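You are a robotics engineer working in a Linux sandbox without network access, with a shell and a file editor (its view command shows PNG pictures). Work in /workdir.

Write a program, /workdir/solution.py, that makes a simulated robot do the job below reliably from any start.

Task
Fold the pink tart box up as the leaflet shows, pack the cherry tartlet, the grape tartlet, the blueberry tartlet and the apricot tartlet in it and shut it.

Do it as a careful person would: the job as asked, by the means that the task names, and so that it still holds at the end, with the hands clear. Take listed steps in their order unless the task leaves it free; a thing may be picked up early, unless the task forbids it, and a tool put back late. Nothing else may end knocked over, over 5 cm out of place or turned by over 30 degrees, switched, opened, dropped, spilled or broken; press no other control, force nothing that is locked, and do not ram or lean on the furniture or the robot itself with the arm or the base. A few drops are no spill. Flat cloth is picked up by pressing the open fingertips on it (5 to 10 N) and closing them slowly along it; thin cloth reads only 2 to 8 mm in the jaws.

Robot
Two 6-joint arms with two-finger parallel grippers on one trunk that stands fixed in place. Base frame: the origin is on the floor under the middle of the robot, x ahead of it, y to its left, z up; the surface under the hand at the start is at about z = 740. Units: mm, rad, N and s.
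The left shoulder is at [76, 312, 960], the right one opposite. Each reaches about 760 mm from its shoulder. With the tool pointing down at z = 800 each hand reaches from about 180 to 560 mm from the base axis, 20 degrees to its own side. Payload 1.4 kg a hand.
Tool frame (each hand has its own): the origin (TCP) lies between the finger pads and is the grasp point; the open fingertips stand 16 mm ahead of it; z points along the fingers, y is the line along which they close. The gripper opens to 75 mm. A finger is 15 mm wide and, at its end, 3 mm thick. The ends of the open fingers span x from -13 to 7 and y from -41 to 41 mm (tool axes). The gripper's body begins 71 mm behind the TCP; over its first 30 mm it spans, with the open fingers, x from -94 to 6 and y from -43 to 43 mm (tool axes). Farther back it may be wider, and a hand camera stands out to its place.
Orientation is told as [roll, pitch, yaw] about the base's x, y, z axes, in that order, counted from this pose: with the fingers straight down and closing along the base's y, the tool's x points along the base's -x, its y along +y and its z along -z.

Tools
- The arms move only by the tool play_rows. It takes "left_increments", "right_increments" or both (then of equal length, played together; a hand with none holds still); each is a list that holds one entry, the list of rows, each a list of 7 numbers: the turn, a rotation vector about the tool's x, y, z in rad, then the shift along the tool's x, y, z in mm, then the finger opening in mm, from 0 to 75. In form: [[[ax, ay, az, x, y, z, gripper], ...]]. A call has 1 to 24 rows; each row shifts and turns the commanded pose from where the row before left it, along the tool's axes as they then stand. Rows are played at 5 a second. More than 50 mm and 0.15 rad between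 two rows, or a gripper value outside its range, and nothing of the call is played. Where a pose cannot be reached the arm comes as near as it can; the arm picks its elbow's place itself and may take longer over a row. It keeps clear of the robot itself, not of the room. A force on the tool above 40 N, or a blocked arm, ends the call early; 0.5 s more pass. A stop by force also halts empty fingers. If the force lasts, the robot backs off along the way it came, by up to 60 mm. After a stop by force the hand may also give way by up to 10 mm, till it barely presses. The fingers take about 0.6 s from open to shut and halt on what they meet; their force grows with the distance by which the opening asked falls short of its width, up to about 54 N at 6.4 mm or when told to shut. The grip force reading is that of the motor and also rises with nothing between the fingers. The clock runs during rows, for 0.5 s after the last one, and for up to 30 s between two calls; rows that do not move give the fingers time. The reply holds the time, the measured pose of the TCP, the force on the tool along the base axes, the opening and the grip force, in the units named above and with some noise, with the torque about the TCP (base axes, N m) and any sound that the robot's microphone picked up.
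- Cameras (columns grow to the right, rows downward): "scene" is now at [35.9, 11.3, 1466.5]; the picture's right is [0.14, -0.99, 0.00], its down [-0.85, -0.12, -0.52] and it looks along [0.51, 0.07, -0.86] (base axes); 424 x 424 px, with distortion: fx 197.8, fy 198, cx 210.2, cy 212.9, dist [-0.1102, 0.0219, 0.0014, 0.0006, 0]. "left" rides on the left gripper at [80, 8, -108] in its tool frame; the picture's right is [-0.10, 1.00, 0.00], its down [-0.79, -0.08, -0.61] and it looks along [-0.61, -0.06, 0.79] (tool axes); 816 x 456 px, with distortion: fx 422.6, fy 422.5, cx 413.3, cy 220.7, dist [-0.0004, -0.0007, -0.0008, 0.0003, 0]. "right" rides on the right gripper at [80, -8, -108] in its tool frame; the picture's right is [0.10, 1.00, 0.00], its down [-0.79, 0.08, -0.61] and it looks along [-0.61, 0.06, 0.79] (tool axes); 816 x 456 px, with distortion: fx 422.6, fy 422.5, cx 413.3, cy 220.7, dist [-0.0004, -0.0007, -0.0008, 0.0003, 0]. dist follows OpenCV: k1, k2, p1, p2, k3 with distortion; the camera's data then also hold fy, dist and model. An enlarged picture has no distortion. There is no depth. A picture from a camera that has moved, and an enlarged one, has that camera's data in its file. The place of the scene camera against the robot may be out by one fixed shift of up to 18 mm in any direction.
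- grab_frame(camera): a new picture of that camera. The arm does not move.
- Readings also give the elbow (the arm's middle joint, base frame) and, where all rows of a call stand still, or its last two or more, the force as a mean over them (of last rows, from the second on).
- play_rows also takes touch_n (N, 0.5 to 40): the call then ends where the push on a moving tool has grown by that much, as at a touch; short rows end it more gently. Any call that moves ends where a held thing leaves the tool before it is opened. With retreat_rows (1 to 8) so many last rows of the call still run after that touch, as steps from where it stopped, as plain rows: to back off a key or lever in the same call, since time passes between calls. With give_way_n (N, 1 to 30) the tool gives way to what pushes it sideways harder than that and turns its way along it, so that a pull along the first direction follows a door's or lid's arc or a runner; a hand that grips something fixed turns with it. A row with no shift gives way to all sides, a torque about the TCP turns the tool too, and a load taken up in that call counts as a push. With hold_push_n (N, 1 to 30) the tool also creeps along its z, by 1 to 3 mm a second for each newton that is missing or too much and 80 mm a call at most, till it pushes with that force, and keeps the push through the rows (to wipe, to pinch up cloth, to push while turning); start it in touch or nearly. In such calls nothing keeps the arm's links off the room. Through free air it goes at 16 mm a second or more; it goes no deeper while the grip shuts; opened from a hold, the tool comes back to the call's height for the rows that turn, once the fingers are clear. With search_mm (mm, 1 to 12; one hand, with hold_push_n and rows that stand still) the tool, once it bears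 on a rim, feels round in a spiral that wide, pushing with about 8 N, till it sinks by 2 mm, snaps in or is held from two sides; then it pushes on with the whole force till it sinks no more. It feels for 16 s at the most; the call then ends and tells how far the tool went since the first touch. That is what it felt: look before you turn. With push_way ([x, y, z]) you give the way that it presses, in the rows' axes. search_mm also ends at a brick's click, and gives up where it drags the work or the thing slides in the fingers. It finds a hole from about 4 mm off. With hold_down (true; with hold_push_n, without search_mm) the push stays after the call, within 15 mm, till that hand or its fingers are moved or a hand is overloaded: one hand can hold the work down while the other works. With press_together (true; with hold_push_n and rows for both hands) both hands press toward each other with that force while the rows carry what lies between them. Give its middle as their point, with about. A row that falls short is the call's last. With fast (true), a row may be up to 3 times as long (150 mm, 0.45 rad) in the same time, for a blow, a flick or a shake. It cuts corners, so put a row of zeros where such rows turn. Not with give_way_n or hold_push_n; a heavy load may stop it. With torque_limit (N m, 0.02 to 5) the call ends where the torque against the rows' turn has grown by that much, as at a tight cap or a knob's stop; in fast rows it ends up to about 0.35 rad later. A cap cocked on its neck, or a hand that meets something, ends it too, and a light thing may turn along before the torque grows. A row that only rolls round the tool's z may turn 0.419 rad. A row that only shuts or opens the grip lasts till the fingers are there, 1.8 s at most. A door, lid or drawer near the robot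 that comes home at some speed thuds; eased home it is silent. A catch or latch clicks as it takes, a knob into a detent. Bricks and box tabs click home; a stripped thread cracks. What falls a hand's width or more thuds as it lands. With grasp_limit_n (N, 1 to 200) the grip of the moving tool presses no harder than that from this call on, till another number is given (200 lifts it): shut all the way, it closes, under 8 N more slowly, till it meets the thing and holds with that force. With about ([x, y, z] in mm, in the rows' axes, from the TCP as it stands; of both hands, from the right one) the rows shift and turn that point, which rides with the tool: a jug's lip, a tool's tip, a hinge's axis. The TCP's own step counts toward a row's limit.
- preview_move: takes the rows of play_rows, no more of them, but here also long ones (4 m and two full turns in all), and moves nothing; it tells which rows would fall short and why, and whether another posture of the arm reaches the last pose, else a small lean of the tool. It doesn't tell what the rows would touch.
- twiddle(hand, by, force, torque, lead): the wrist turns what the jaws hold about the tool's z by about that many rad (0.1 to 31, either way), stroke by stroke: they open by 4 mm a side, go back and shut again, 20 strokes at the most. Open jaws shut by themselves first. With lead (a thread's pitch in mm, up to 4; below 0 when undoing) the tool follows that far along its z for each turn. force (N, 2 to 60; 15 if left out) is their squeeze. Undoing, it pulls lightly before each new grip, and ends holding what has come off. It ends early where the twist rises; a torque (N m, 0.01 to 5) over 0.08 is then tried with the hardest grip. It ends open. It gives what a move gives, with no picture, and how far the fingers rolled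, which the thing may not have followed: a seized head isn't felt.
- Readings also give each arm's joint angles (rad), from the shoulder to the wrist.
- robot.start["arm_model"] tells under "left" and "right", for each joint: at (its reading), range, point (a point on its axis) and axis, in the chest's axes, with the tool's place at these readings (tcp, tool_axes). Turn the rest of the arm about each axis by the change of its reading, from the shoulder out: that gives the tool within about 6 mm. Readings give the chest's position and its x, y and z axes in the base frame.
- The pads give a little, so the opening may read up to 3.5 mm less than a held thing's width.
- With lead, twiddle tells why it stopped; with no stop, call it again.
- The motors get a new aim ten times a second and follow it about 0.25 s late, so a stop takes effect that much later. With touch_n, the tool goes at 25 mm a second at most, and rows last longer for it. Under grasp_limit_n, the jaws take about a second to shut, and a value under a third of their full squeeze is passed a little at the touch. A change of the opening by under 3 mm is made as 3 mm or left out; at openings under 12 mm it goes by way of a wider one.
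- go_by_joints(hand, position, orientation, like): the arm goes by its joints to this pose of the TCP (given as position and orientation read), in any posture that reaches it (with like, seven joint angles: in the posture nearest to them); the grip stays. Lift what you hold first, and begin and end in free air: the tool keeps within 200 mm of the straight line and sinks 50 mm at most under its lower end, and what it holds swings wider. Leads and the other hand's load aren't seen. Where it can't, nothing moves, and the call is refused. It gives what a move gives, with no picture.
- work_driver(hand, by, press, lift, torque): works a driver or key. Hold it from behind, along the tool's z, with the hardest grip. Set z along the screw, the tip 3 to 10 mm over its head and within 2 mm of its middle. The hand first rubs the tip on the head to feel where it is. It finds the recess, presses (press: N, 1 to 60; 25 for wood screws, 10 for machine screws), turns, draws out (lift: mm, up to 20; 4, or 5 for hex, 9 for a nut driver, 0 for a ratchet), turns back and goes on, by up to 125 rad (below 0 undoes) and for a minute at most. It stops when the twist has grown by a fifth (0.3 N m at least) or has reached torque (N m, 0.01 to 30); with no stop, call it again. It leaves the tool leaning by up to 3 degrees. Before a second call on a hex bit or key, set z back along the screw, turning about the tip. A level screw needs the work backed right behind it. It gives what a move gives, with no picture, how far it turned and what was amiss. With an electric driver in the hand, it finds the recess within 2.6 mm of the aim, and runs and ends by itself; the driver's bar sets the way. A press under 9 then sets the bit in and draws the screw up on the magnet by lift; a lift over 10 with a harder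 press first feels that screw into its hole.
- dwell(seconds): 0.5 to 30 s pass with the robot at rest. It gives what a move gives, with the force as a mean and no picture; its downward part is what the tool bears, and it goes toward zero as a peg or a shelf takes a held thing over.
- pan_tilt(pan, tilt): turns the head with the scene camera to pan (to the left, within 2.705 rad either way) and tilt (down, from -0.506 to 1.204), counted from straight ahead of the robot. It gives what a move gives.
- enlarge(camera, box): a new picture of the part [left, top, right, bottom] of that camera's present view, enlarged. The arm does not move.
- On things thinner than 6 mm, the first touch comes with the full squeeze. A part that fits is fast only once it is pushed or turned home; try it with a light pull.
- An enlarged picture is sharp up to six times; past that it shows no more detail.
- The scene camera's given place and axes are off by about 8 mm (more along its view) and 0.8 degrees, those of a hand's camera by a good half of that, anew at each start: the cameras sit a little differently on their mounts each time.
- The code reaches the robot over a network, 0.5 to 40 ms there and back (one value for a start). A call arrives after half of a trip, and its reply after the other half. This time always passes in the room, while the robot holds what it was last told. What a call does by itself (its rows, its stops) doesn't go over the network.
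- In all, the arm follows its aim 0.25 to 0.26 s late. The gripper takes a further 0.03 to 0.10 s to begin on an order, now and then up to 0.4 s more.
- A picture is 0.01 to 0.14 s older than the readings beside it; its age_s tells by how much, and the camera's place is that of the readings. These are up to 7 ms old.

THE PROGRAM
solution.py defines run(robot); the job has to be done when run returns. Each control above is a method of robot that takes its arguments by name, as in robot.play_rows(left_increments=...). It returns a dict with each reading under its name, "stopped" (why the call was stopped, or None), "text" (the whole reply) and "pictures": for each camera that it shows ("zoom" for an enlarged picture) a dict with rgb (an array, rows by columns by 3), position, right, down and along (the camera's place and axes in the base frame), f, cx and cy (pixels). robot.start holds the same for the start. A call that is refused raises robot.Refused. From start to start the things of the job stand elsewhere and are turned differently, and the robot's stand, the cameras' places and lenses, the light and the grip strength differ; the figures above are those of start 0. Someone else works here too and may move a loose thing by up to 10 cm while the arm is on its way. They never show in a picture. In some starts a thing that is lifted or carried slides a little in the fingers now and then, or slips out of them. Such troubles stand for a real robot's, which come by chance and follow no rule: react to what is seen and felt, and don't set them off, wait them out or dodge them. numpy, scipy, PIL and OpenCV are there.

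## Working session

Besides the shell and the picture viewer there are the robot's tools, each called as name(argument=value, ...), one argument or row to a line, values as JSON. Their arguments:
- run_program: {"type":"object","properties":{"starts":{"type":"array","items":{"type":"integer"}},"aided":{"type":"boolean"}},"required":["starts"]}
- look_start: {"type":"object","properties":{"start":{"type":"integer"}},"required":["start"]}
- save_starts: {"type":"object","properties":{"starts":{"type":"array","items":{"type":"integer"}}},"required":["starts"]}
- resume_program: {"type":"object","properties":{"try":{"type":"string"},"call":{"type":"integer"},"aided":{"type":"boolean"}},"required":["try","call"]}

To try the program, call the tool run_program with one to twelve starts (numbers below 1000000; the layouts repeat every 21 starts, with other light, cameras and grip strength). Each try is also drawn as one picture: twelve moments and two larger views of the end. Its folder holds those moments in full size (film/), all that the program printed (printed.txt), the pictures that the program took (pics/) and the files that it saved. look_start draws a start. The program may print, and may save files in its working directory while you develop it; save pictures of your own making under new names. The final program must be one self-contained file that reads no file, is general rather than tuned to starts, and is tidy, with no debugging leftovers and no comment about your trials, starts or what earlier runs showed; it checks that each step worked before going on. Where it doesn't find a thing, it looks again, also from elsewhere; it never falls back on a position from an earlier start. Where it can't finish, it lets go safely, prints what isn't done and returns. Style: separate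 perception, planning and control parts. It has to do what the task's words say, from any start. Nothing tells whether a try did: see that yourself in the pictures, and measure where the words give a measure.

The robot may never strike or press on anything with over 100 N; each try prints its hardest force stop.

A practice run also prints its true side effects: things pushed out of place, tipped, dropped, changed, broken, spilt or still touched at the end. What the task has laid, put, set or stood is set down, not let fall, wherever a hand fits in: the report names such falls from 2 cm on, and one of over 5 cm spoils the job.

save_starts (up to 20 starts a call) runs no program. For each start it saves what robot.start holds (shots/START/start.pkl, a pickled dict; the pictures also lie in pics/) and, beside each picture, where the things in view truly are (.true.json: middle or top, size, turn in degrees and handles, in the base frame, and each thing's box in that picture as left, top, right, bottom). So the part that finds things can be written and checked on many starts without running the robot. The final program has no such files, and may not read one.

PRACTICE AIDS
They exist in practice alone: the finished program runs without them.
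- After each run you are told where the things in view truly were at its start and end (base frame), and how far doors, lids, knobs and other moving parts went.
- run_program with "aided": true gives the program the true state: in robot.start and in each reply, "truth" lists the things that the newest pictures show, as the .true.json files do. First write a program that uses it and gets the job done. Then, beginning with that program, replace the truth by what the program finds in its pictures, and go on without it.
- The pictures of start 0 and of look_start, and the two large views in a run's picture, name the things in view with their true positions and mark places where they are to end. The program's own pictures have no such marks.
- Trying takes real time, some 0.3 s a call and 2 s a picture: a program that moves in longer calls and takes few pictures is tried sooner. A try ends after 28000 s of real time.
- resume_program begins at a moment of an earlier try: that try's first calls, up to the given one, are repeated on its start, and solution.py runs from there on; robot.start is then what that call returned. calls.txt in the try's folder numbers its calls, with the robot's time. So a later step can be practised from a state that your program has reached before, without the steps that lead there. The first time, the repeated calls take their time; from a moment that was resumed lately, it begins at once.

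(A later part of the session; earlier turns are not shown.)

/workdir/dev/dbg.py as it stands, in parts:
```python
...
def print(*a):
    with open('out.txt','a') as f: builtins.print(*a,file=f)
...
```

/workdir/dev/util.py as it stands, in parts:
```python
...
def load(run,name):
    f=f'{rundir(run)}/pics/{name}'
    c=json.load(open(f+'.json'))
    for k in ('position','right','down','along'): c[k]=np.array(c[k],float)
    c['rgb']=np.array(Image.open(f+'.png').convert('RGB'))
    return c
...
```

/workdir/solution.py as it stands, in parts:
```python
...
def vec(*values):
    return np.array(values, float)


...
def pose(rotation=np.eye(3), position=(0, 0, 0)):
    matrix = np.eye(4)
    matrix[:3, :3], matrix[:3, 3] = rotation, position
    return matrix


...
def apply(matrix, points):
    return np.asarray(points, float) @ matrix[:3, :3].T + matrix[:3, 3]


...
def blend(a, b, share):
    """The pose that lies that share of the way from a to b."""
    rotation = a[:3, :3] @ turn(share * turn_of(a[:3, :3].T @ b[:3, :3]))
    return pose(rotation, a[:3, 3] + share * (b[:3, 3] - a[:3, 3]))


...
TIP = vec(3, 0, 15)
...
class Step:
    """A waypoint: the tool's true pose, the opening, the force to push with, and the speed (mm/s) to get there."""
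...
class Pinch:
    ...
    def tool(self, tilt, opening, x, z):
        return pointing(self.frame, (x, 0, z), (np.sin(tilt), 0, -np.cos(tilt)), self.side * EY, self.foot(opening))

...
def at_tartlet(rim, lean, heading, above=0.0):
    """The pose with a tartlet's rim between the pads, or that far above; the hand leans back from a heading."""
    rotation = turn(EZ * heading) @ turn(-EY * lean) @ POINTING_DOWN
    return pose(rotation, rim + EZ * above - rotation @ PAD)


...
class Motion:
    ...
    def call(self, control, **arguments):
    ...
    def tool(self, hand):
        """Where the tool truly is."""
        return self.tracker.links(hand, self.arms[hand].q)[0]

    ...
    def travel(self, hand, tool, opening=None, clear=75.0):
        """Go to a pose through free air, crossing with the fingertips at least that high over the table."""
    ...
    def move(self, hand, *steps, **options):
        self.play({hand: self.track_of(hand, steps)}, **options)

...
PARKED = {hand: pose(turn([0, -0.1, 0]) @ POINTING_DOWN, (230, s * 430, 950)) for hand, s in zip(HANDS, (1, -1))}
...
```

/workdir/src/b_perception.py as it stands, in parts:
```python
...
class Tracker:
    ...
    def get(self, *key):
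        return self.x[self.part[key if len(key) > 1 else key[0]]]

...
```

```bash
cd /workdir && for r in runs/107_start221 runs/107_start242; do echo $r; grep -B1 "  held" $r/out.txt | grep -v "^--" | cut -c1-130; done; echo; grep -h -B1 "  held" runs/10[257]_*/out.txt | grep lower_to | sed 's/.*l\[\([^]]*\)\].* e\[\([^]]*\)\].*/\1 \2/' | awk '{print $3}' | sort -n | uniq -c | tr '\n' ' '; echo;  grep -h "  held" runs/10[257]_*/out.txt | awk '{printf "%.0f\n",$2}' | sort -n | uniq -c | tr '\n' ' '; sed -n '/^def at_tartlet/,/^def room_around/p' src/c_planning.py; grep -n "GENTLE\b.*=\|RELEASED.*=" src/*.py
```

```text
runs/107_start221
#531 lower_to l[-60 348 15][-50 419 15] e[-2 0 -3] F[-0 -0 2] g72/0 | 
  held 47.3 2.1 [347.0, 257.0, 762.0] inbox[-45.7  383.26  22.  ] tilt0
#556 lower_to l[-158 398 14][-108 450 14] e[-4 2 -2] F[0 1 2] g72/0 | 
  held 46.2 2.5 [269.0, 294.0, 762.0] inbox[-124.33  418.89   22.  ] tilt0
#582 lower_to l[-119 267 15][-67 317 15] e[-2 2 -1] F[0 1 2] g72/0 | 
  held 48.4 1.7 [298.0, 165.0, 762.0] inbox[-93.08 290.42  22.  ] tilt0
#607 lower_to l[-210 319 21][-149 362 21] e[-1 1 -0] F[0 0 3] g75/0 | 
  held 47.1 1.8 [224.0, 206.0, 762.0] inbox[-167.79  330.12   22.  ] tilt0
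#628 lower_to l[-55 345 16][-25 410 16] e[-2 -1 -0] F[0 -2 2] g72/0 | 
  held 47.5 2.3 [349.0, 257.0, 762.0] inbox[-43.7 383.3  22. ] tilt0
runs/107_start242
#513 lower_to l[-60 347 17][-49 418 17] e[-1 1 -2] F[0 -0 2] g72/0 | 
  held 47.6 2.8 [346.0, 257.0, 762.0] inbox[-41. 380.  22.] tilt0
#539 lower_to l[-118 342 17][-64 390 17] e[-1 0 -2] F[0 2 2] g72/0 | 
  held 48.3 1.4 [305.0, 238.0, 762.0] inbox[-82. 361.  22.] tilt0
#562 lower_to l[-120 263 15][-67 313 14] e[-3 1 -1] F[-0 -0 4] g72/0 | 
  held 47.6 2.0 [300.0, 167.0, 762.0] inbox[-87. 289.  22.] tilt0
#585 lower_to l[-206 316 23][-145 359 22] e[-2 0 -2] F[0 0 2] g74/0 | 
  held 47.3 2.9 [226.0, 208.0, 762.0] inbox[-161.  330.   22.] tilt0
#606 lower_to l[-56 347 16][-24 412 16] e[-2 1 0] F[-2 -1 8] g72/0 | 
  held 47.3 2.9 [355.0, 257.0, 762.0] inbox[-32. 379.  22.] tilt0

      1 13      12 14      18 15      22 16      23 17      25 18      11 19      18 20       8 21       8 22       3 23 
      5 44       1 45      20 46      56 47      62 48       5 49 def at_tartlet(rim, lean, heading, above=0.0):
    """The pose with a tartlet's rim between the pads, or that far above; the hand leans back from a heading."""
    rotation = turn(EZ * heading) @ turn(-EY * lean) @ POINTING_DOWN
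    return pose(rotation, rim + EZ * above - rotation @ PAD)


def viewing(rim, lean, heading):
    """The pose above a tartlet from which the hand's camera has it in full view."""
    return at_tartlet(rim - 60 * lean * turn(EZ * heading)[:, 0], lean, heading, 55)


def clears_trunk(tool):
    """Whether the hand's body and its camera stay ahead of the robot's trunk."""
    return apply(tool, HAND_HULL)[:, 0].min() > TRUNK_FRONT


def room_around(tool, opening, poses, rims):
src/c_planning.py:306:RELEASED, CARRIED, GENTLE = 58.0, 65.0, 2.0
```

```bash
cd /workdir && grep -B12 -A12 "Carrying" runs/107_start224/out.txt | cut -c1-150; sed -n 1,68p dev/dbg.py | cut -c1-220
```

```text
  tarts#530 l c[ 412 -101  764]e[-4  1  2]
  set [416.0, -102.0, 753.0] inbox[31.61 22.56 13.  ] tilt0
  grasp grape [ 0.   -0.41 -0.5 ]
  tarts#532 l a[254 107 771]e[-8 -2  0] g[279 206 773]e[-11   1   2]
#533 lower_to l[-124 301 40][-95 367 41] e[-1 3 -3] F[-0 -1 2] g72/0 | 
  tarts#536 l g[280 204 772]e[-10  -1   1]
#537 lower_to l[-124 299 17][-95 365 17] e[-2 2 -2] F[-0 1 2] g72/0 | 
  held 48.3 2.1 [288.0, 202.0, 762.0] inbox[-101.67  324.27   22.  ] tilt0
#542 carry_tartlet l[-115 306 50][-96 350 50] e[2 -2 0] F[2 -0 -3] g48/2 | 
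#543 carry_tartlet l[-54 11 67][-32 54 67] e[-3 1 -7] F[3 -2 1] g48/1 | 
  look#545 l 0.99 180 err(-3,-0,1) 
#546 lower_to l[-57 14 22][-35 57 22] e[-6 4 -11] F[1 -3 -0] g48/2 | 
Carrying the grape tartlet: something is in the way.
#550 carry_tartlet l[-50 9 73][-27 51 73] e[2 -1 1] F[-2 4 -1] g48/2 | 
#551 carry_tartlet l[-48 7 78][-26 50 77] e[3 -3 4] F[-1 1 -0] g48/2 | 
  look#553 l 1.00 202 err(-2,-0,1) 
#554 lower_to l[-56 17 17][-34 60 18] e[-5 8 -16] F[2 -4 -2] g48/1 | 
  down [362.0, -105.0, 781.0] inbox[-22.33  18.61  41.  ] tilt3
#558 land l[-50 9 10][-27 52 10] e[2 -1 1] F[0 -0 1] g48/2 | 
#561 set_down_tartlet l[-53 -13 84][-18 53 82] e[5 -11 9] F[-4 3 1] g75/0 | 
  look#562 l 0.62 148c err(6,-10,0) 
  tarts#562 l g[ 359 -112  778]e[  2 -11  16] c[ 430 -122  762]e[ 14 -20   0]
  set [357.0, -101.0, 753.0] inbox[-27.4   22.53  13.  ] tilt0
  grasp blueberry [ 0.4  -0.66 -1.75]
  tarts#564 l b[340  83 770]e[-5 -2 -1]


# ---- development only ----
import pickle, time, os, builtins, sys, traceback
def print(*a):
    with open('out.txt','a') as f: builtins.print(*a,file=f)
TN={'near side':'right side','far side':'left side','near front ear':'right front ear','far front ear':'left front ear','near back ear':'right back ear','far back ear':'left back ear','front':'front wall','rim':'wall top
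def ab(n): return ''.join(w[0] for w in n.split()).upper() if ' ' in n else n
class Log:
    def __init__(s,robot):
        s.r=robot; s.log=[]; s.start=robot.start; s.Refused=robot.Refused; s.truth={}; s.clock=0; s.n=0; s.take(robot.start); s.said={}; s.verbose=False; s.last={}
    def take(s,r):
        s.now={t['name']:t for t in r.get('truth') or []}; s.truth.update(s.now); s.clock=r.get('clock',s.clock); s.last=r
    def __getattr__(s,n):
        f=getattr(s.r,n)
        def g(**k):
            r=f(**k); s.take(r); s.n+=1
            s.log.append((n,k,{a:b for a,b in r.items() if a not in('pictures','text')}))
            for w in r.get('text','').split('\n'):
                if len(w)<300 and re.search('sound|heard|click|thud|microphone',w): print('   SOUND',s.n,w,[a for a in r if re.search('sound|hear|click|micro',a)])
            return r
        return g
    def tart(s,k):
        t=s.truth.get(k+' tartlet'); b=s.truth.get('pink tart box')
        if not t: return ''
        return f"{t['centre']} inbox{(vec(*t['centre'])-[*b['centre'][:2],740])@turn(EZ*np.radians(b['yaw']-180))} tilt{t['tilt']}"+('' if k+' tartlet' in s.now else ' (old)')
    def ang(s,k):
        t=s.truth.get('pink tart box '+TN[k]); return t['now'] if t else np.nan
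    def tr(s,full=False):
        """what changed in the truth"""
        b=s.now.get('pink tart box'); o=''
        if b:
            t=f"({b['centre'][0]:.0f},{b['centre'][1]:.0f},{b['centre'][2]-740:.0f})y{(b['yaw']%360)-180:.0f}"+(f"t{b['tilt']}" if b['tilt'] else '')
            if full or t!=s.said.get('box'): o=t+' '
            s.said['box']=t
        for k,v in TN.items():
            t=s.now.get('pink tart box '+v)
            if t and (abs(t['now']-s.said.get(k,0))>0.9 or full and abs(t['now'])>1): o+=f"{ab(k)}={t['now']:.0f} "; s.said[k]=t['now']
        return o
def overlay(T,E,cam,source,name):
    im=np.ascontiguousarray(cam.rgb.copy())
    for p in T.edges_in_view(cam,T.panels(),E.robot_mask(cam,source),np.ones(len(PANELS),bool))[2]: cv2.circle(im,tuple(np.round(p).astype(int)),1,(0,0,255),-1)
    cv2.imwrite(name+'.jpg',im[...,::-1],[cv2.IMWRITE_JPEG_QUALITY,88])
def caller():
    for f in traceback.extract_stack()[::-1]:
        if f.name not in ('caller','play','move','follow','fit','look','look_from_head','check_mount','dplay','dfit'): return f.name
def caller2(): return traceback.extract_stack()[-4].name
def state_of(J):
    return dict(T={k:v for k,v in J.tracker.__dict__.items() if k not in('chains','see_fingers','explain')},arms={h:{k:v for k,v in a.__dict__.items() if k!='chain'} for h,a in J.arms.items()},clicks=J.motion.clicks,wide
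                chains={h:a.chain.__dict__ for h,a in J.arms.items()},job={k:v for k,v in J.__dict__.items() if k not in('motion','arms','tracker','eyes','R') and not callable(v)})
def restore(J,s):
    J.tracker.__dict__.update(s['T']); J.__dict__.update(s['job']); J.motion.clicks=s.get('clicks',0)
    J.__dict__.setdefault('vacated',[])
    for h,a in J.arms.items(): a.__dict__.update(s['arms'][h]); a.chain.__dict__.update(s['chains'][h])
    J.eyes.wide=Camera.__new__(Camera); J.eyes.wide.__dict__.update(s['wide'])
def mark(J,tag=''):
    R=J.R; pickle.dump(dict(state_of(J),n=R.n,truth=R.truth,clock=R.clock),open(f'cp{R.n}.pkl','wb')); print(f'== CP {R.n} t={R.clock:.0f} {tag} | {R.tr(True)}')
def resumed(J):
    """load the checkpoint that belongs to this moment"""
    import glob
    R=J.R
    if R.clock<1: return None
    for f in sorted(glob.glob('/workdir/runs/*/cp*.pkl'),reverse=True):
        s=pickle.load(open(f,'rb'))
        if abs(s['clock']-R.clock)<1.5 and abs(s['arms']['right']['opening']-R.start['right_opening'])<2 and np.abs(np.array(R.start['right_joint angles'])[Chain.USED]-s['arms']['right']['motors']).max()<0.012:
            restore(J,s); R.n=s['n']; R.truth={**s['truth'],**R.truth}; print('resumed',f); return s['n']
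    raise SystemExit('no checkpoint '+str((R.clock,R.start['right_opening'],R.start['right_joint angles'])))
def instrument(J,R):
```

```bash
cd /workdir && sed -n 69,82p dev/dbg.py | cut -c1-260; cat tmp/g.py; python3 tmp/g.py runs/107_start224 542 563 grape
```

```text
    J.R=R; M,E,T=J.motion,J.eyes,J.tracker; play,fit=M.play,E.fit; dry=type(R.r).__name__=='Fake'
    def dplay(tracks,free=False,**k):
        if dry: [R.r.low(T.links(h,q)[0],op,min(M.arms[h].chain.margin(q),q[2]-0.3)) for h in tracks for q,_,op in tracks[h]]
        try: play(tracks,free,**k)
        finally:
            t=R.tr()
            if (not free and R.verbose) or ('=' in t):
                o=f'#{R.n} {caller()}'
                for h in tracks:
                    a=M.arms[h]; Bi=np.linalg.inv(T.box()); to=Bi@M.tool(h); w=a.opening
                    tips=sorted((apply(to,TIP+s*EY*w/2) for s in (1,-1)),key=lambda p:np.linalg.norm(p[:2]-[0,-100]))
                    f=lambda v:'['+' '.join(f'{x:.0f}' for x in v)+']'
                    o+=f" {h[0]}"+(f(tips[0])+f(tips[1]) if w>8 else f(apply(to,TIP)))+f" e{f(apply(to,TIP)-apply(Bi@M.aim(h),TIP))} F{f(a.force)} g{w:.0f}/{R.last.get(h+'_grip_force',0):.0f}"
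                print(o,'|',t)
import pickle,sys,numpy as np
L=pickle.load(open(sys.argv[1]+'/log.pkl','rb')); a,b=int(sys.argv[2]),int(sys.argv[3])
for i,(n,k,r) in enumerate(L,1):
    if a<=i<=b:
        rows=k.get('left_increments',[[]])[0]
        t={x['name']:x for x in r.get('truth') or []}
        tt=[(x[:3],t[x]['centre'],t[x]['tilt'],{q:v for q,v in t[x].items() if q not in('name','centre','tilt','box','size','yaw')}) for x in t if 'tartlet' in x and sys.argv[4] in x]
        print(i,n,f"t={r.get('clock')}",len(rows),[round(x[6],1) for x in rows[-1:]],{q:v for q,v in k.items() if 'increm' not in q},r.get('left_position'),r.get('left_opening'),r.get('left_grip_force'),r.get('left_contact_force'),r.get('stopped'),tt)
542 play_rows t=922.5 3 [0.0] {} [289.0, 196.6, 807.0] 48.3 1.7 [1.7, -0.2, -2.9] None [('gra', [298.0, 198.0, 795.0], 2, {'foot_top_z': [784.0, 806.0]})]
543 play_rows t=927.5 21 [0.0] {} [337.2, -110.9, 824.5] 48.3 1.3 [2.6, -2.2, 1.1] None [('gra', [351.0, -94.0, 809.0], 1, {'foot_top_z': [798.0, 819.0]})]
544 dwell t=929.0 0 [] {'seconds': 1} [335.0, -109.3, 816.8] 48.3 1.8 [4.3, -5.3, -0.6] None [('gra', [350.0, -94.0, 802.0], 1, {'foot_top_z': [791.0, 813.0]})]
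545 grab_frame t=None 0 [] {'camera': 'left'} None None None None None [('gra', [350.0, -94.0, 802.0], 1, {'foot_top_z': [791.0, 813.0]})]
546 play_rows t=930.5 4 [0.0] {} [336.4, -109.2, 780.1] 48.3 1.5 [0.9, -2.7, -0.4] None [('gra', [351.0, -96.0, 766.0], 1, {'foot_top_z': [756.0, 777.0]})]
547 play_rows t=931.2 1 [0.0] {} [345.3, -115.2, 790.7] 48.3 1.4 [-3.5, 4.2, -0.5] None [('gra', [360.0, -103.0, 776.0], 2, {'foot_top_z': [765.0, 788.0]})]
548 play_rows t=932.0 1 [0.0] {} [341.0, -111.3, 791.6] 48.3 1.9 [-4.8, 7.2, -1.1] None [('gra', [357.0, -98.0, 778.0], 1, {'foot_top_z': [767.0, 788.0]})]
549 play_rows t=933.0 1 [0.0] {} [344.3, -116.5, 800.3] 48.3 1.3 [-3.1, 4.3, 0.1] None [('gra', [361.0, -103.0, 786.0], 2, {'foot_top_z': [775.0, 798.0]})]
550 play_rows t=934.4 4 [0.0] {} [343.6, -113.8, 831.8] 48.3 1.7 [-2.4, 3.9, -0.8] None [('gra', [357.0, -98.0, 815.0], 2, {'foot_top_z': [804.0, 826.0]})]
551 play_rows t=935.9 5 [0.0] {} [345.1, -115.4, 836.8] 48.3 1.7 [-1.0, 1.1, -0.4] None [('gra', [360.0, -101.0, 822.0], 3, {'foot_top_z': [810.0, 833.0]})]
552 dwell t=937.4 0 [] {'seconds': 1} [344.9, -115.2, 840.2] 48.3 1.2 [-2.8, 3.7, -0.5] None [('gra', [360.0, -101.0, 825.0], 3, {'foot_top_z': [814.0, 837.0]})]
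553 grab_frame t=None 0 [] {'camera': 'left'} None None None None None [('gra', [360.0, -101.0, 825.0], 3, {'foot_top_z': [814.0, 837.0]})]
554 play_rows t=939.0 4 [0.0] {} [336.7, -107.1, 775.1] 48.3 0.9 [2.1, -3.5, -1.7] None [('gra', [353.0, -92.0, 761.0], 2, {'foot_top_z': [750.0, 772.0]})]
555 play_rows t=939.8 1 [0.0] {} [344.7, -121.4, 796.2] 48.3 1.2 [2.4, -3.5, -2.2] None [('gra', [361.0, -107.0, 781.0], 3, {'foot_top_z': [769.0, 792.0]})]
556 play_rows t=940.5 1 [0.0] {} [332.0, -105.2, 781.7] 48.3 1.5 [5.4, -7.3, -2.6] None [('gra', [348.0, -91.0, 767.0], 2, {'foot_top_z': [755.0, 778.0]})]
557 play_rows t=941.2 1 [0.0] {} [345.6, -119.1, 796.6] 48.3 1.1 [1.8, -1.0, -1.9] None [('gra', [362.0, -105.0, 781.0], 3, {'foot_top_z': [769.0, 793.0]})]
558 play_rows t=942.5 4 [0.0] {} [342.8, -114.8, 768.2] 48.3 2.1 [0.4, -0.5, 0.8] None [('gra', [360.0, -101.0, 755.0], 2, {'foot_top_z': [744.0, 766.0]})]
559 play_rows t=943.3 1 [0.0] {} [339.8, -114.9, 766.1] 48.3 1.2 [-5.3, 8.6, 2.1] None [('gra', [357.0, -101.0, 753.0], 0, {'foot_top_z': [743.0, 763.0]})]
560 play_rows t=944.9 4 [58.0] {'grasp_limit_n': 2.0} [339.0, -115.8, 766.1] 58.2 0.0 [-2.7, 5.6, 1.7] None [('gra', [357.0, -101.0, 753.0], 0, {'foot_top_z': [743.0, 763.0]})]
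561 play_rows t=946.6 6 [75.0] {'grasp_limit_n': 200} [347.9, -122.3, 842.5] 75.0 0.1 [-4.1, 3.1, 1.2] None [('gra', [357.0, -101.0, 753.0], 0, {'foot_top_z': [743.0, 763.0]})]
562 grab_frame t=None 0 [] {'camera': 'left'} None None None None None [('gra', [357.0, -101.0, 753.0], 0, {'foot_top_z': [743.0, 763.0]})]
563 play_rows t=955.4 20 [75.0] {} [322.8, 92.6, 833.0] 75.0 0.1 [-0.8, -1.3, 2.3] None [('gra', [357.0, -101.0, 753.0], 0, {'foot_top_z': [743.0, 763.0]})]
```

```bash
cd /workdir && python3 - <<'EOF'
import pickle,numpy as np,glob,re
np.set_printoptions(precision=3,suppress=True,linewidth=200)
L=pickle.load(open('runs/107_start224/log.pkl','rb'))
for i in range(543,562):
    n,k,r=L[i-1]
    if 'left_joint angles' in r: print(i,n[:4],len(k.get('left_increments',[[]])[0]),np.array(r['left_joint angles']),np.array(k['left_increments'][0]).sum(0)[3:6].round(1) if n=='play_rows' else '')
rows=[]
for d in sorted(glob.glob('runs/10[57]_*')):
    L=pickle.load(open(d+'/log.pkl','rb'))
    for i,(n,k,r) in enumerate(L):
        if n=='dwell' and k['seconds']==1 and 36<r['left_opening']<52:
            rows.append((np.linalg.norm(np.array(r['left_position'])-L[i-1][2]['left_position']),d[-3:],i+1,np.array(r['left_joint angles']),r['left_position']))
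rows.sort(key=lambda x:-x[0])
print(len(rows),np.percentile([r[0] for r in rows],[50,75,90,100]))
for r in rows[:10]: print(f'{r[0]:.1f}',*r[1:])
EOF
```

```text
543 play 21 [0.953 1.264 0.    0.44  1.384 1.606 0.417] [-177.5 -253.9   -9.3]
544 dwel 0 [0.955 1.267 0.    0.466 1.37  1.607 0.422] 
546 play 4 [0.953 1.241 0.    0.661 1.187 1.606 0.421] [ 3.1  4.  47.5]
547 play 1 [0.951 1.234 0.    0.627 1.185 1.621 0.403] [ -8.6   3.  -10.8]
548 play 1 [0.955 1.234 0.    0.625 1.211 1.623 0.412] [ 4.6 -2.7 -1.4]
549 play 1 [0.955 1.243 0.    0.574 1.234 1.625 0.414] [-1.8 -0.8  0.2]
550 play 4 [0.953 1.25  0.    0.433 1.372 1.627 0.417] [ -0.4   5.1 -34.8]
551 play 5 [0.953 1.234 0.    0.445 1.361 1.628 0.415] [ -6.2  -1.7 -13.2]
552 dwel 0 [0.953 1.23  0.    0.436 1.37  1.628 0.415] 
554 play 4 [0.956 1.253 0.    0.658 1.189 1.625 0.419] [13.3 -2.7 54.3]
555 play 1 [0.955 1.243 0.    0.586 1.203 1.614 0.421] [-12.1  -7.2 -28.7]
556 play 1 [0.956 1.244 0.    0.651 1.218 1.607 0.41 ] [18.2  9.3 11.4]
557 play 1 [0.955 1.232 0.    0.607 1.194 1.623 0.403] [-23.7  -4.   -9.1]
558 play 4 [0.956 1.255 0.    0.675 1.124 1.627 0.405] [24.9  6.3 52.3]
559 play 1 [0.956 1.258 0.    0.679 1.126 1.616 0.415] [ 2.8 -5.6 -1.9]
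560 play 4 [0.956 1.262 0.    0.67  1.131 1.611 0.421] [0. 0. 0.]
561 play 6 [0.949 1.258 0.    0.374 1.381 1.607 0.417] [-10.9   6.5 -71.7]
100 [0.797 1.674 2.351 8.166]
8.2 224 544 [0.955 1.267 0.    0.466 1.37  1.607 0.422] [335.0, -109.3, 816.8]
4.2 242 569 [ 0.974  1.216  0.     0.497  1.194  1.328 -0.749] [356.6, -156.0, 833.0]
3.8 228 550 [ 0.956  1.201  0.     0.518  1.166  1.286 -0.768] [362.3, -157.6, 836.3]
3.7 203 571 [0.942 1.246 0.    0.436 1.386 1.627 0.414] [345.9, -107.6, 833.5]
3.7 208 513 [ 0.831  1.215  0.     0.51   1.237  1.374 -0.646] [410.9, -93.7, 828.8]
3.4 224 552 [0.953 1.23  0.    0.436 1.37  1.628 0.415] [344.9, -115.2, 840.2]
2.7 210 554 [ 0.815  1.1    0.     0.747  1.072  1.354 -0.581] [410.9, -90.2, 827.2]
2.6 209 611 [0.956 1.082 0.    0.789 0.709 1.649 0.178] [407.6, -184.5, 842.1]
2.5 224 520 [ 0.88   1.105  0.     0.7    1.061  1.478 -0.592] [410.1, -109.4, 837.2]
2.5 221 564 [0.923 1.169 0.    0.595 1.292 1.592 0.286] [350.4, -99.2, 831.8]
```

```bash
cd /workdir && sed -n '1,/^class Motion/p' src/d_control.py
```

```text
# ======================================================================================
# Control
# ======================================================================================

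STIFFNESS = vec(80, 80, 80, 10, 10, 10)
BACKLASH = vec(0.0033, 0.0012, 0.0005, 0.0015, 0.0024, 0.0022)
SLUGGISH = vec(0, 0, 0, 0.5, 0.5, 0.5)
MOST_LAG, MOST_LAG_TURN = 88.0, 0.28
ROW_TIME = 0.2
FELL_SHORT = "as far as the arm can"
RESERVE = vec(0.08, 0.08, 0.4, 0.08, 0.08, 0.08)


class Arm:
    """What is known of one arm: its readings, its commanded posture and its joints' friction."""

    def __init__(self, start, hand):
        self.hand, self.chain = hand, Chain(start, hand)
        self.ahead = vec(0.005, 0.019, 0.008, 0.012, 0.0145, 0.012)
        self.astern = -vec(0.005, 0.025, 0.018, 0.014, 0.0145, 0.012)
        self.command = self.chain.zero.copy()
        self.lead, self.push, self.trim = np.zeros((3, 6))
        self.read(start)
        self.goal, self.grip, self.unsure = self.q.copy(), min(WIDEST, self.opening), False

    def read(self, reply):
        rotation = Rotation.from_euler("xyz", reply[f"{self.hand}_orientation"]).as_matrix() @ POINTING_DOWN
        rough = vec(*reply[f"{self.hand}_joint angles"])[Chain.USED]
        self.motors = self.chain.solve(pose(rotation, reply[f"{self.hand}_position"]), rough)[0]
        self.strain = self.command - self.motors
        self.q = self.motors - BACKLASH * self.leaning(self.strain)
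        self.opening, self.grip_force = reply[f"{self.hand}_opening"], reply[f"{self.hand}_grip_force"]
        self.force = vec(*reply[f"{self.hand}_contact_force"])

    def leaning(self, strain):
        return np.clip((2 * strain - self.ahead - self.astern) / (0.7 * (self.ahead - self.astern)), -1, 1)

    def strain_for(self, q, push, trim=0.0):
        """By how much the joints must be strained to push, kept below what the robot takes for a blocked arm."""
        return (self.chain.torques(q, push[:3], TIP, push[3:]) / STIFFNESS + trim) / max(self.effort(q, push, trim), 1)

    def effort(self, q, push, trim=0.0):
        """How far the tool would lag behind its command in a push, as a share of the most that it may."""
        strain = self.chain.torques(q, push[:3], TIP, push[3:]) / STIFFNESS + trim
        lag = np.linalg.inv(self.chain.forward(q)) @ self.chain.forward(q + strain)
        return max(np.linalg.norm(lag[:3, 3]) / MOST_LAG, np.linalg.norm(turn_of(lag[:3, :3])) / MOST_LAG_TURN)

    def command_for(self, goal, push, following):
        """The posture to command so that the arm, trailing by its friction, comes to the goal and pushes."""
        self.lead = np.clip(self.lead + 6 * (goal - self.goal), self.astern, self.ahead)
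        self.goal, self.push = goal, push
        goal = goal + SLUGGISH * (following - goal)
        return goal + self.lead + BACKLASH * self.leaning(self.lead) + self.strain_for(goal, push, self.trim)

    def halt(self, command):
        """Take note that a call was cut short at this commanded posture."""
        self.command, self.goal = command.copy(), self.q.copy()
        self.lead, self.push, self.trim = np.zeros((3, 6))

    def correct(self, before):
        """After a short move from a posture: take as load what the joints' strain has beyond friction and the push.

        Returns the force of that load.
        """
        spare = self.strain - self.strain_for(self.goal, self.push)
        moved = self.q - before
        lead = np.clip(spare - self.trim, self.astern, self.ahead)
        lead += 0.7 * (np.where(moved > 0, self.ahead, self.astern) - lead) * (np.abs(moved) > 0.002)
        self.trim = spare - lead
        self.lead, self.goal = np.clip(lead + 4 * (self.goal - self.q), self.astern, self.ahead), self.q.copy()
        levers = np.array([self.chain.torques(self.q, axis) for axis in np.eye(3)]).T
        return np.linalg.lstsq(levers / np.sqrt(STIFFNESS)[:, None], self.trim * np.sqrt(STIFFNESS), rcond=None)[0]

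    def learn_friction(self, moved):
        """After a move in free air, in which each joint last went by moved."""
        for bound, going in ((self.ahead, moved > 0.008), (self.astern, moved < -0.008)):
            going &= np.abs(self.strain - bound) < 0.015
            bound[going] += 0.2 * (self.strain - bound)[going]
        self.ahead, self.astern = np.maximum(self.ahead, 0.002), np.minimum(self.astern, -0.002)

    def rows_to(self, command, opening, pieces):
        """Rows for play_rows that take the commanded pose to that of the given posture."""
        before, after, rows = self.chain.forward(self.command), self.chain.forward(command), []
        rotation = turn_of(before[:3, :3].T @ after[:3, :3]) / pieces
        shift = (after[:3, 3] - before[:3, 3]) / pieces
        for k in range(pieces):
            along_tool = shift @ before[:3, :3] @ turn(k * rotation)
            rows.append([*rotation.tolist(), *along_tool.tolist(), float(np.clip(opening, 0, WIDEST))])
        self.command, self.grip = command, opening
        return rows

    def pieces_to(self, command):
        step = np.linalg.inv(self.chain.forward(self.command)) @ self.chain.forward(command)
        return int(max(np.linalg.norm(step[:3, 3]) / 48, np.linalg.norm(turn_of(step[:3, :3])) / 0.145)) + 1


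class Motion:
```

```bash
cd /workdir && tail -12 dev/dbg.py | cut -c1-200; cat > dev/x.py <<'EOF'
def exp(J,n):
    m=J.motion; J.R.verbose=False
    m.travel('right',PARKED['right'])
    for name,rim,lean,head in (('grape',vec(352,-96,762),0.0,-0.5),('blue',vec(352,-160,762),0.4,-1.76)):
        hover,low,down=(at_tartlet(rim,lean,head,a) for a in (65,24,6))
        side=pose(position=vec(-10,120,0))@hover
        m.travel('left',pose(position=vec(0,300,0))@hover,48); m.travel('left',side,48)
        def e(t): return (apply(m.tool('left'),TIP)-apply(t,TIP))[2]
        for rep in range(2):
          for speed in (50,28,18):
            m.move('left',Step(side,speed=80))
            m.move('left',*[Step(blend(side,hover,s),speed=v) for s,v in ((0.6,80),(0.87,55),(1,28))]); o=[e(hover)]
            m.call('dwell',seconds=1); o.append(e(hover)); q=m.arms['left'].q[2]
            m.move('left',Step(low,speed=speed)); p=[e(low)]
            for _ in range(5): m.call('dwell',seconds=0.5); p.append(e(low))
            print(name,speed,f'elbow {q:.2f}',np.round(o),np.round(p))
EOF
cat src/[a-z]_*.py dev/dbg.py dev/x.py > solution.py
```

```text
    M.play,E.fit=dplay,dfit
    if dry: T.see_fingers=lambda *a: True
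    after(E,"check_mount",lambda r,h:f"  mount {h} {r} {T.get(h,"mount")[:3].round(1)}")
def DRY(k,a): return 0.7 if k=='front' else min(1.62,a*2+0.25)
def run(robot):
    np.set_printoptions(precision=2,suppress=True,linewidth=200)
    R=Log(robot); J=Job(R); instrument(J,R)
    try: exp(J,resumed(J))
    except Failed as e:
        print('FAILED',e,[f.name+':'+str(f.lineno) for f in traceback.extract_tb(e.__traceback__)][1:]); 
        if type(robot).__name__=='Fake': raise
    finally: pickle.dump(R.log,open('log.pkl','wb')); print('END',R.n,R.clock,R.tr(True))
```

run_program(
  starts=[224,242],
  aided=true,
)

```text
start 224: the program ran to its end; ended at 7 s after 4 calls; force stops 0; side effects: none; picture: runs/108_start224/film.png
truly, at the start (base frame, mm): pink tart box middle [410.0, -241.0, 742.0], turned 180.0 degrees; cherry tartlet middle [373.0, 181.0, 762.0], turned 164.0 degrees; pink tart box inside top [410.0, -243.0, 743.0], turned 180.0 degrees; grape tartlet middle [290.0, 205.0, 762.0], turned -173.0 degrees; blueberry tartlet middle [345.0, 85.0, 762.0], turned -150.0 degrees; apricot tartlet middle [262.0, 109.0, 762.0], turned -127.0 degrees; pastry board middle [317.0, 145.0, 746.0], turned 164.0 degrees; pink tart box right front ear middle [304.0, -129.0, 741.0], turned to 0.0 degrees (shut 90.0, open 0.0); pink tart box right side middle [304.0, -241.0, 742.0], turned to -0.0 degrees (shut 90.0, open 0.0); pink tart box front wall middle [410.0, -130.0, 741.0], turned to 0.0 degrees (shut 90.0, open 0.0); pink tart box wall top middle [410.0, -102.0, 741.0], turned to -0.0 degrees (shut 90.0, open 0.0); pink tart box inner wall middle [410.0, -75.0, 741.0], turned to -0.0 degrees (shut 90.0, open 0.0); pink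 tart box left front ear middle [516.0, -129.0, 741.0], turned to 0.0 degrees (shut 90.0, open 0.0); pink tart box right back ear middle [304.0, -352.0, 742.0], turned to -0.0 degrees (shut 90.0, open 0.0); pink tart box left side middle [516.0, -242.0, 742.0], turned to -0.0 degrees (shut 90.0, open 0.0); pink tart box back wall middle [410.0, -353.0, 742.0], turned to -0.0 degrees (shut 90.0, open 0.0)
truly, at the end (base frame, mm): pink tart box middle [410.0, -241.0, 742.0], turned 180.0 degrees; cherry tartlet middle [373.0, 181.0, 762.0], turned 164.0 degrees; pink tart box inside top [410.0, -243.0, 743.0], turned 180.0 degrees; grape tartlet middle [290.0, 205.0, 762.0], turned -173.0 degrees; blueberry tartlet middle [345.0, 85.0, 762.0], turned -150.0 degrees; apricot tartlet middle [262.0, 109.0, 762.0], turned -127.0 degrees; pastry board middle [317.0, 145.0, 746.0], turned 164.0 degrees; pink tart box inner wall middle [410.0, -75.0, 741.0], turned to -0.0 degrees (shut 90.0, open 0.0); pink tart box wall top middle [410.0, -102.0, 741.0], turned to -0.0 degrees (shut 90.0, open 0.0); pink tart box right front ear middle [304.0, -129.0, 741.0], turned to 0.0 degrees (shut 90.0, open 0.0); pink tart box front wall middle [410.0, -130.0, 741.0], turned to 0.0 degrees (shut 90.0, open 0.0); pink tart box right lid wing middle [314.0, -462.0, 741.0], turned to 0.0 degrees (shut 90.0, open 0.0); pink tart box right back ear middle [304.0, -352.0, 742.0], turned to -0.0 degrees (shut 90.0, open 0.0); pink tart box left front ear middle [516.0, -129.0, 741.0], turned to 0.0 degrees (shut 90.0, open 0.0); pink tart box lid middle [410.0, -459.0, 741.0], turned to 0.0 degrees (shut 90.0, open 0.0); pink tart box back wall middle [410.0, -353.0, 742.0], turned to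 -0.0 degrees (shut 90.0, open 0.0)
truly, parts that move: pink tart box right front ear turns from 90 (shut) to 0 (open) degrees: 0 at the start, 0 to 0 on the way, 0 at the end; pink tart box right side turns from 90 (shut) to 0 (open) degrees: -0 at the start, -0 to -0 on the way, -0 at the end; pink tart box front wall turns from 90 (shut) to 0 (open) degrees: 0 at the start, 0 to 0 on the way, 0 at the end; pink tart box wall top turns from 90 (shut) to 0 (open) degrees: -0 at the start, -0 to -0 on the way, -0 at the end; pink tart box inner wall turns from 90 (shut) to 0 (open) degrees: -0 at the start, -0 to -0 on the way, -0 at the end; pink tart box left front ear turns from 90 (shut) to 0 (open) degrees: 0 at the start, 0 to 0 on the way, 0 at the end; pink tart box right back ear turns from 90 (shut) to 0 (open) degrees: -0 at the start, -0 to -0 on the way, -0 at the end; pink tart box left side turns from 90 (shut) to 0 (open) degrees: -0 at the start, -0 to -0 on the way, -0 at the end

start 242: the program ran to its end; ended at 8 s after 4 calls; force stops 0; side effects: none; picture: runs/108_start242/film.png
truly, at the start (base frame, mm): pink tart box middle [360.0, -191.0, 742.0], turned 180.0 degrees; cherry tartlet middle [347.0, 256.0, 762.0], turned 153.0 degrees; pink tart box inside top [360.0, -193.0, 743.0], turned 180.0 degrees; grape tartlet middle [270.0, 296.0, 762.0], turned 176.0 degrees; blueberry tartlet middle [301.0, 167.0, 762.0], turned -161.0 degrees; apricot tartlet middle [224.0, 207.0, 762.0], turned -138.0 degrees; pastry board middle [286.0, 231.0, 746.0], turned 153.0 degrees; pink tart box front wall middle [360.0, -80.0, 741.0], turned to 0.0 degrees (shut 90.0, open 0.0); pink tart box wall top middle [360.0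, -52.0, 741.0], turned to -0.0 degrees (shut 90.0, open 0.0); pink tart box right front ear middle [254.0, -79.0, 741.0], turned to 0.0 degrees (shut 90.0, open 0.0); pink tart box inner wall middle [360.0, -25.0, 741.0], turned to -0.0 degrees (shut 90.0, open 0.0); pink tart box right side middle [254.0, -191.0, 742.0], turned to -0.0 degrees (shut 90.0, open 0.0); pink tart box left front ear middle [466.0, -79.0, 741.0], turned to 0.0 degrees (shut 90.0, open 0.0); pink tart box left side middle [466.0, -191.0, 742.0], turned to -0.0 degrees (shut 90.0, open 0.0); pink tart box back wall middle [360.0, -303.0, 742.0], turned to -0.0 degrees (shut 90.0, open 0.0); pink tart box right back ear middle [254.0, -302.0, 742.0], turned to -0.0 degrees (shut 90.0, open 0.0)
truly, at the end (base frame, mm): pink tart box middle [360.0, -191.0, 742.0], turned 180.0 degrees; cherry tartlet middle [347.0, 256.0, 762.0], turned 153.0 degrees; pink tart box inside top [360.0, -193.0, 743.0], turned 180.0 degrees; grape tartlet middle [270.0, 296.0, 762.0], turned 176.0 degrees; blueberry tartlet middle [301.0, 167.0, 762.0], turned -161.0 degrees; apricot tartlet middle [224.0, 207.0, 762.0], turned -138.0 degrees; pink tart box inner wall middle [360.0, -25.0, 741.0], turned to -0.0 degrees (shut 90.0, open 0.0); pink tart box wall top middle [360.0, -52.0, 741.0], turned to -0.0 degrees (shut 90.0, open 0.0); pink tart box front wall middle [360.0, -80.0, 741.0], turned to 0.0 degrees (shut 90.0, open 0.0); pink tart box right front ear middle [254.0, -79.0, 741.0], turned to 0.0 degrees (shut 90.0, open 0.0); pink tart box left front ear middle [466.0, -79.0, 741.0], turned to 0.0 degrees (shut 90.0, open 0.0); pink tart box right lid wing middle [264.0, -412.0, 741.0], turned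 to 0.0 degrees (shut 90.0, open 0.0); pastry board middle [286.0, 231.0, 746.0], turned 153.0 degrees; pink tart box right back ear middle [254.0, -302.0, 742.0], turned to -0.0 degrees (shut 90.0, open 0.0); pink tart box lid middle [360.0, -409.0, 741.0], turned to 0.0 degrees (shut 90.0, open 0.0); pink tart box right side middle [254.0, -191.0, 742.0], turned to -0.0 degrees (shut 90.0, open 0.0)
truly, parts that move: pink tart box front wall turns from 90 (shut) to 0 (open) degrees: 0 at the start, 0 to 0 on the way, 0 at the end; pink tart box wall top turns from 90 (shut) to 0 (open) degrees: -0 at the start, -0 to -0 on the way, -0 at the end; pink tart box right front ear turns from 90 (shut) to 0 (open) degrees: 0 at the start, 0 to 0 on the way, 0 at the end; pink tart box inner wall turns from 90 (shut) to 0 (open) degrees: -0 at the start, -0 to -0 on the way, -0 at the end; pink tart box right side turns from 90 (shut) to 0 (open) degrees: -0 at the start, -0 to -0 on the way, -0 at the end; pink tart box left front ear turns from 90 (shut) to 0 (open) degrees: 0 at the start, 0 to 0 on the way, 0 at the end; pink tart box left side turns from 90 (shut) to 0 (open) degrees: -0 at the start, -0 to -0 on the way, -0 at the end; pink tart box back wall turns from 90 (shut) to 0 (open) degrees: -0 at the start, -0 to -0 on the way, -0 at the end
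```

```bash
cd /workdir && cp bak/solution_106_final.py solution.py; cat runs/108_*/out.txt | cut -c1-150
```

```text
FAILED the left arm cannot reach [349. -95. 829.] ['exp:2644', 'move:1529', 'track_of:1415']
END 4 7.1 (410,-241,2)y0 
FAILED the left arm cannot reach [349. -95. 829.] ['exp:2644', 'move:1529', 'track_of:1415']
END 4 7.5 (360,-191,2)y0 
```

```bash
cd /workdir && cmp solution.py bak/solution_106_final.py && echo SAME && wc -l solution.py && ls src && python3 -m py_compile solution.py && echo OK && grep -n -i -E "truth|open\(|debug|trial|start [0-9]|earlier run" solution.py | head -20
```

```text
SAME
2494 solution.py
a_geometry.py
b_perception.py
c_planning.py
d_control.py
e_job.py
OK
```

```bash
cd /workdir && sed -n 1,60p solution.py && grep -n "#" solution.py | cut -c1-200 | head -150
```

```text
"""Fold the pink tart box, pack the four tartlets in it and shut it.

Geometry describes the box and the arms.  Perception fits them, and the tartlets, to the pictures.
Planning turns that into waypoints, and Control takes the soft arms through them.  The job
runs the leaflet's steps in their order, and checks each one with the head's camera.

Units are mm, rad, N and s.  Box axes: x across the box (away from the robot), y towards its
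front wall, z up from the table.  Panels are described as they lie in the flat blank.
"""
import contextlib
import itertools
import re

import cv2
import numpy as np
from scipy.ndimage import map_coordinates
from scipy.optimize import least_squares
from scipy.spatial.transform import Rotation

# ======================================================================================
# Geometry
# ======================================================================================

TABLE = 740.0
EX, EY, EZ = np.eye(3)
HANDS = ("left", "right")
POINTING_DOWN = np.diag([-1.0, 1.0, -1.0])


class Failed(Exception):
    """A step could not be done."""


def vec(*values):
    return np.array(values, float)


def unit(v):
    v = np.asarray(v, float)
    return v / np.maximum(np.linalg.norm(v, axis=-1, keepdims=True), 1e-12)


def cross(a, b):
    return a[..., [1, 2, 0]] * b[..., [2, 0, 1]] - a[..., [2, 0, 1]] * b[..., [1, 2, 0]]


def turn(v):
    """Rotation matrix of a rotation vector."""
    return cv2.Rodrigues(np.asarray(v, float))[0]


def turn_of(matrix):
    """Rotation vector of a rotation matrix."""
    return Rotation.from_matrix(matrix).as_rotvec()


def pose(rotation=np.eye(3), position=(0, 0, 0)):
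    matrix = np.eye(4)
    matrix[:3, :3], matrix[:3, 3] = rotation, position
    return matrix
20:# ======================================================================================
21:# Geometry
22:# ======================================================================================
95:# ======================================================================================
96:# The box
97:# ======================================================================================
174:# ======================================================================================
175:# The arms
176:# ======================================================================================
234:# ======================================================================================
235:# Perception
236:# ======================================================================================
599:    # ---- what is believed ----
651:    # ---- what has been done ----
679:    # ---- what is seen ----
906:# ======================================================================================
907:# Planning
908:# ======================================================================================
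1248:# ======================================================================================
1249:# Control
1250:# ======================================================================================
1590:# ======================================================================================
1591:# The job
1592:# ======================================================================================
1611:# What the head looks at to check a task: a point on the box's long axis, a radius round it, and the creases to scan.
1667:    # ---- common moves and looks ----
1716:    # ---- getting ready ----
1778:    # ---- folding with one hand ----
1915:    # ---- folding with both hands ----
2143:    # ---- packing ----
2342:    # ---- shutting ----
```

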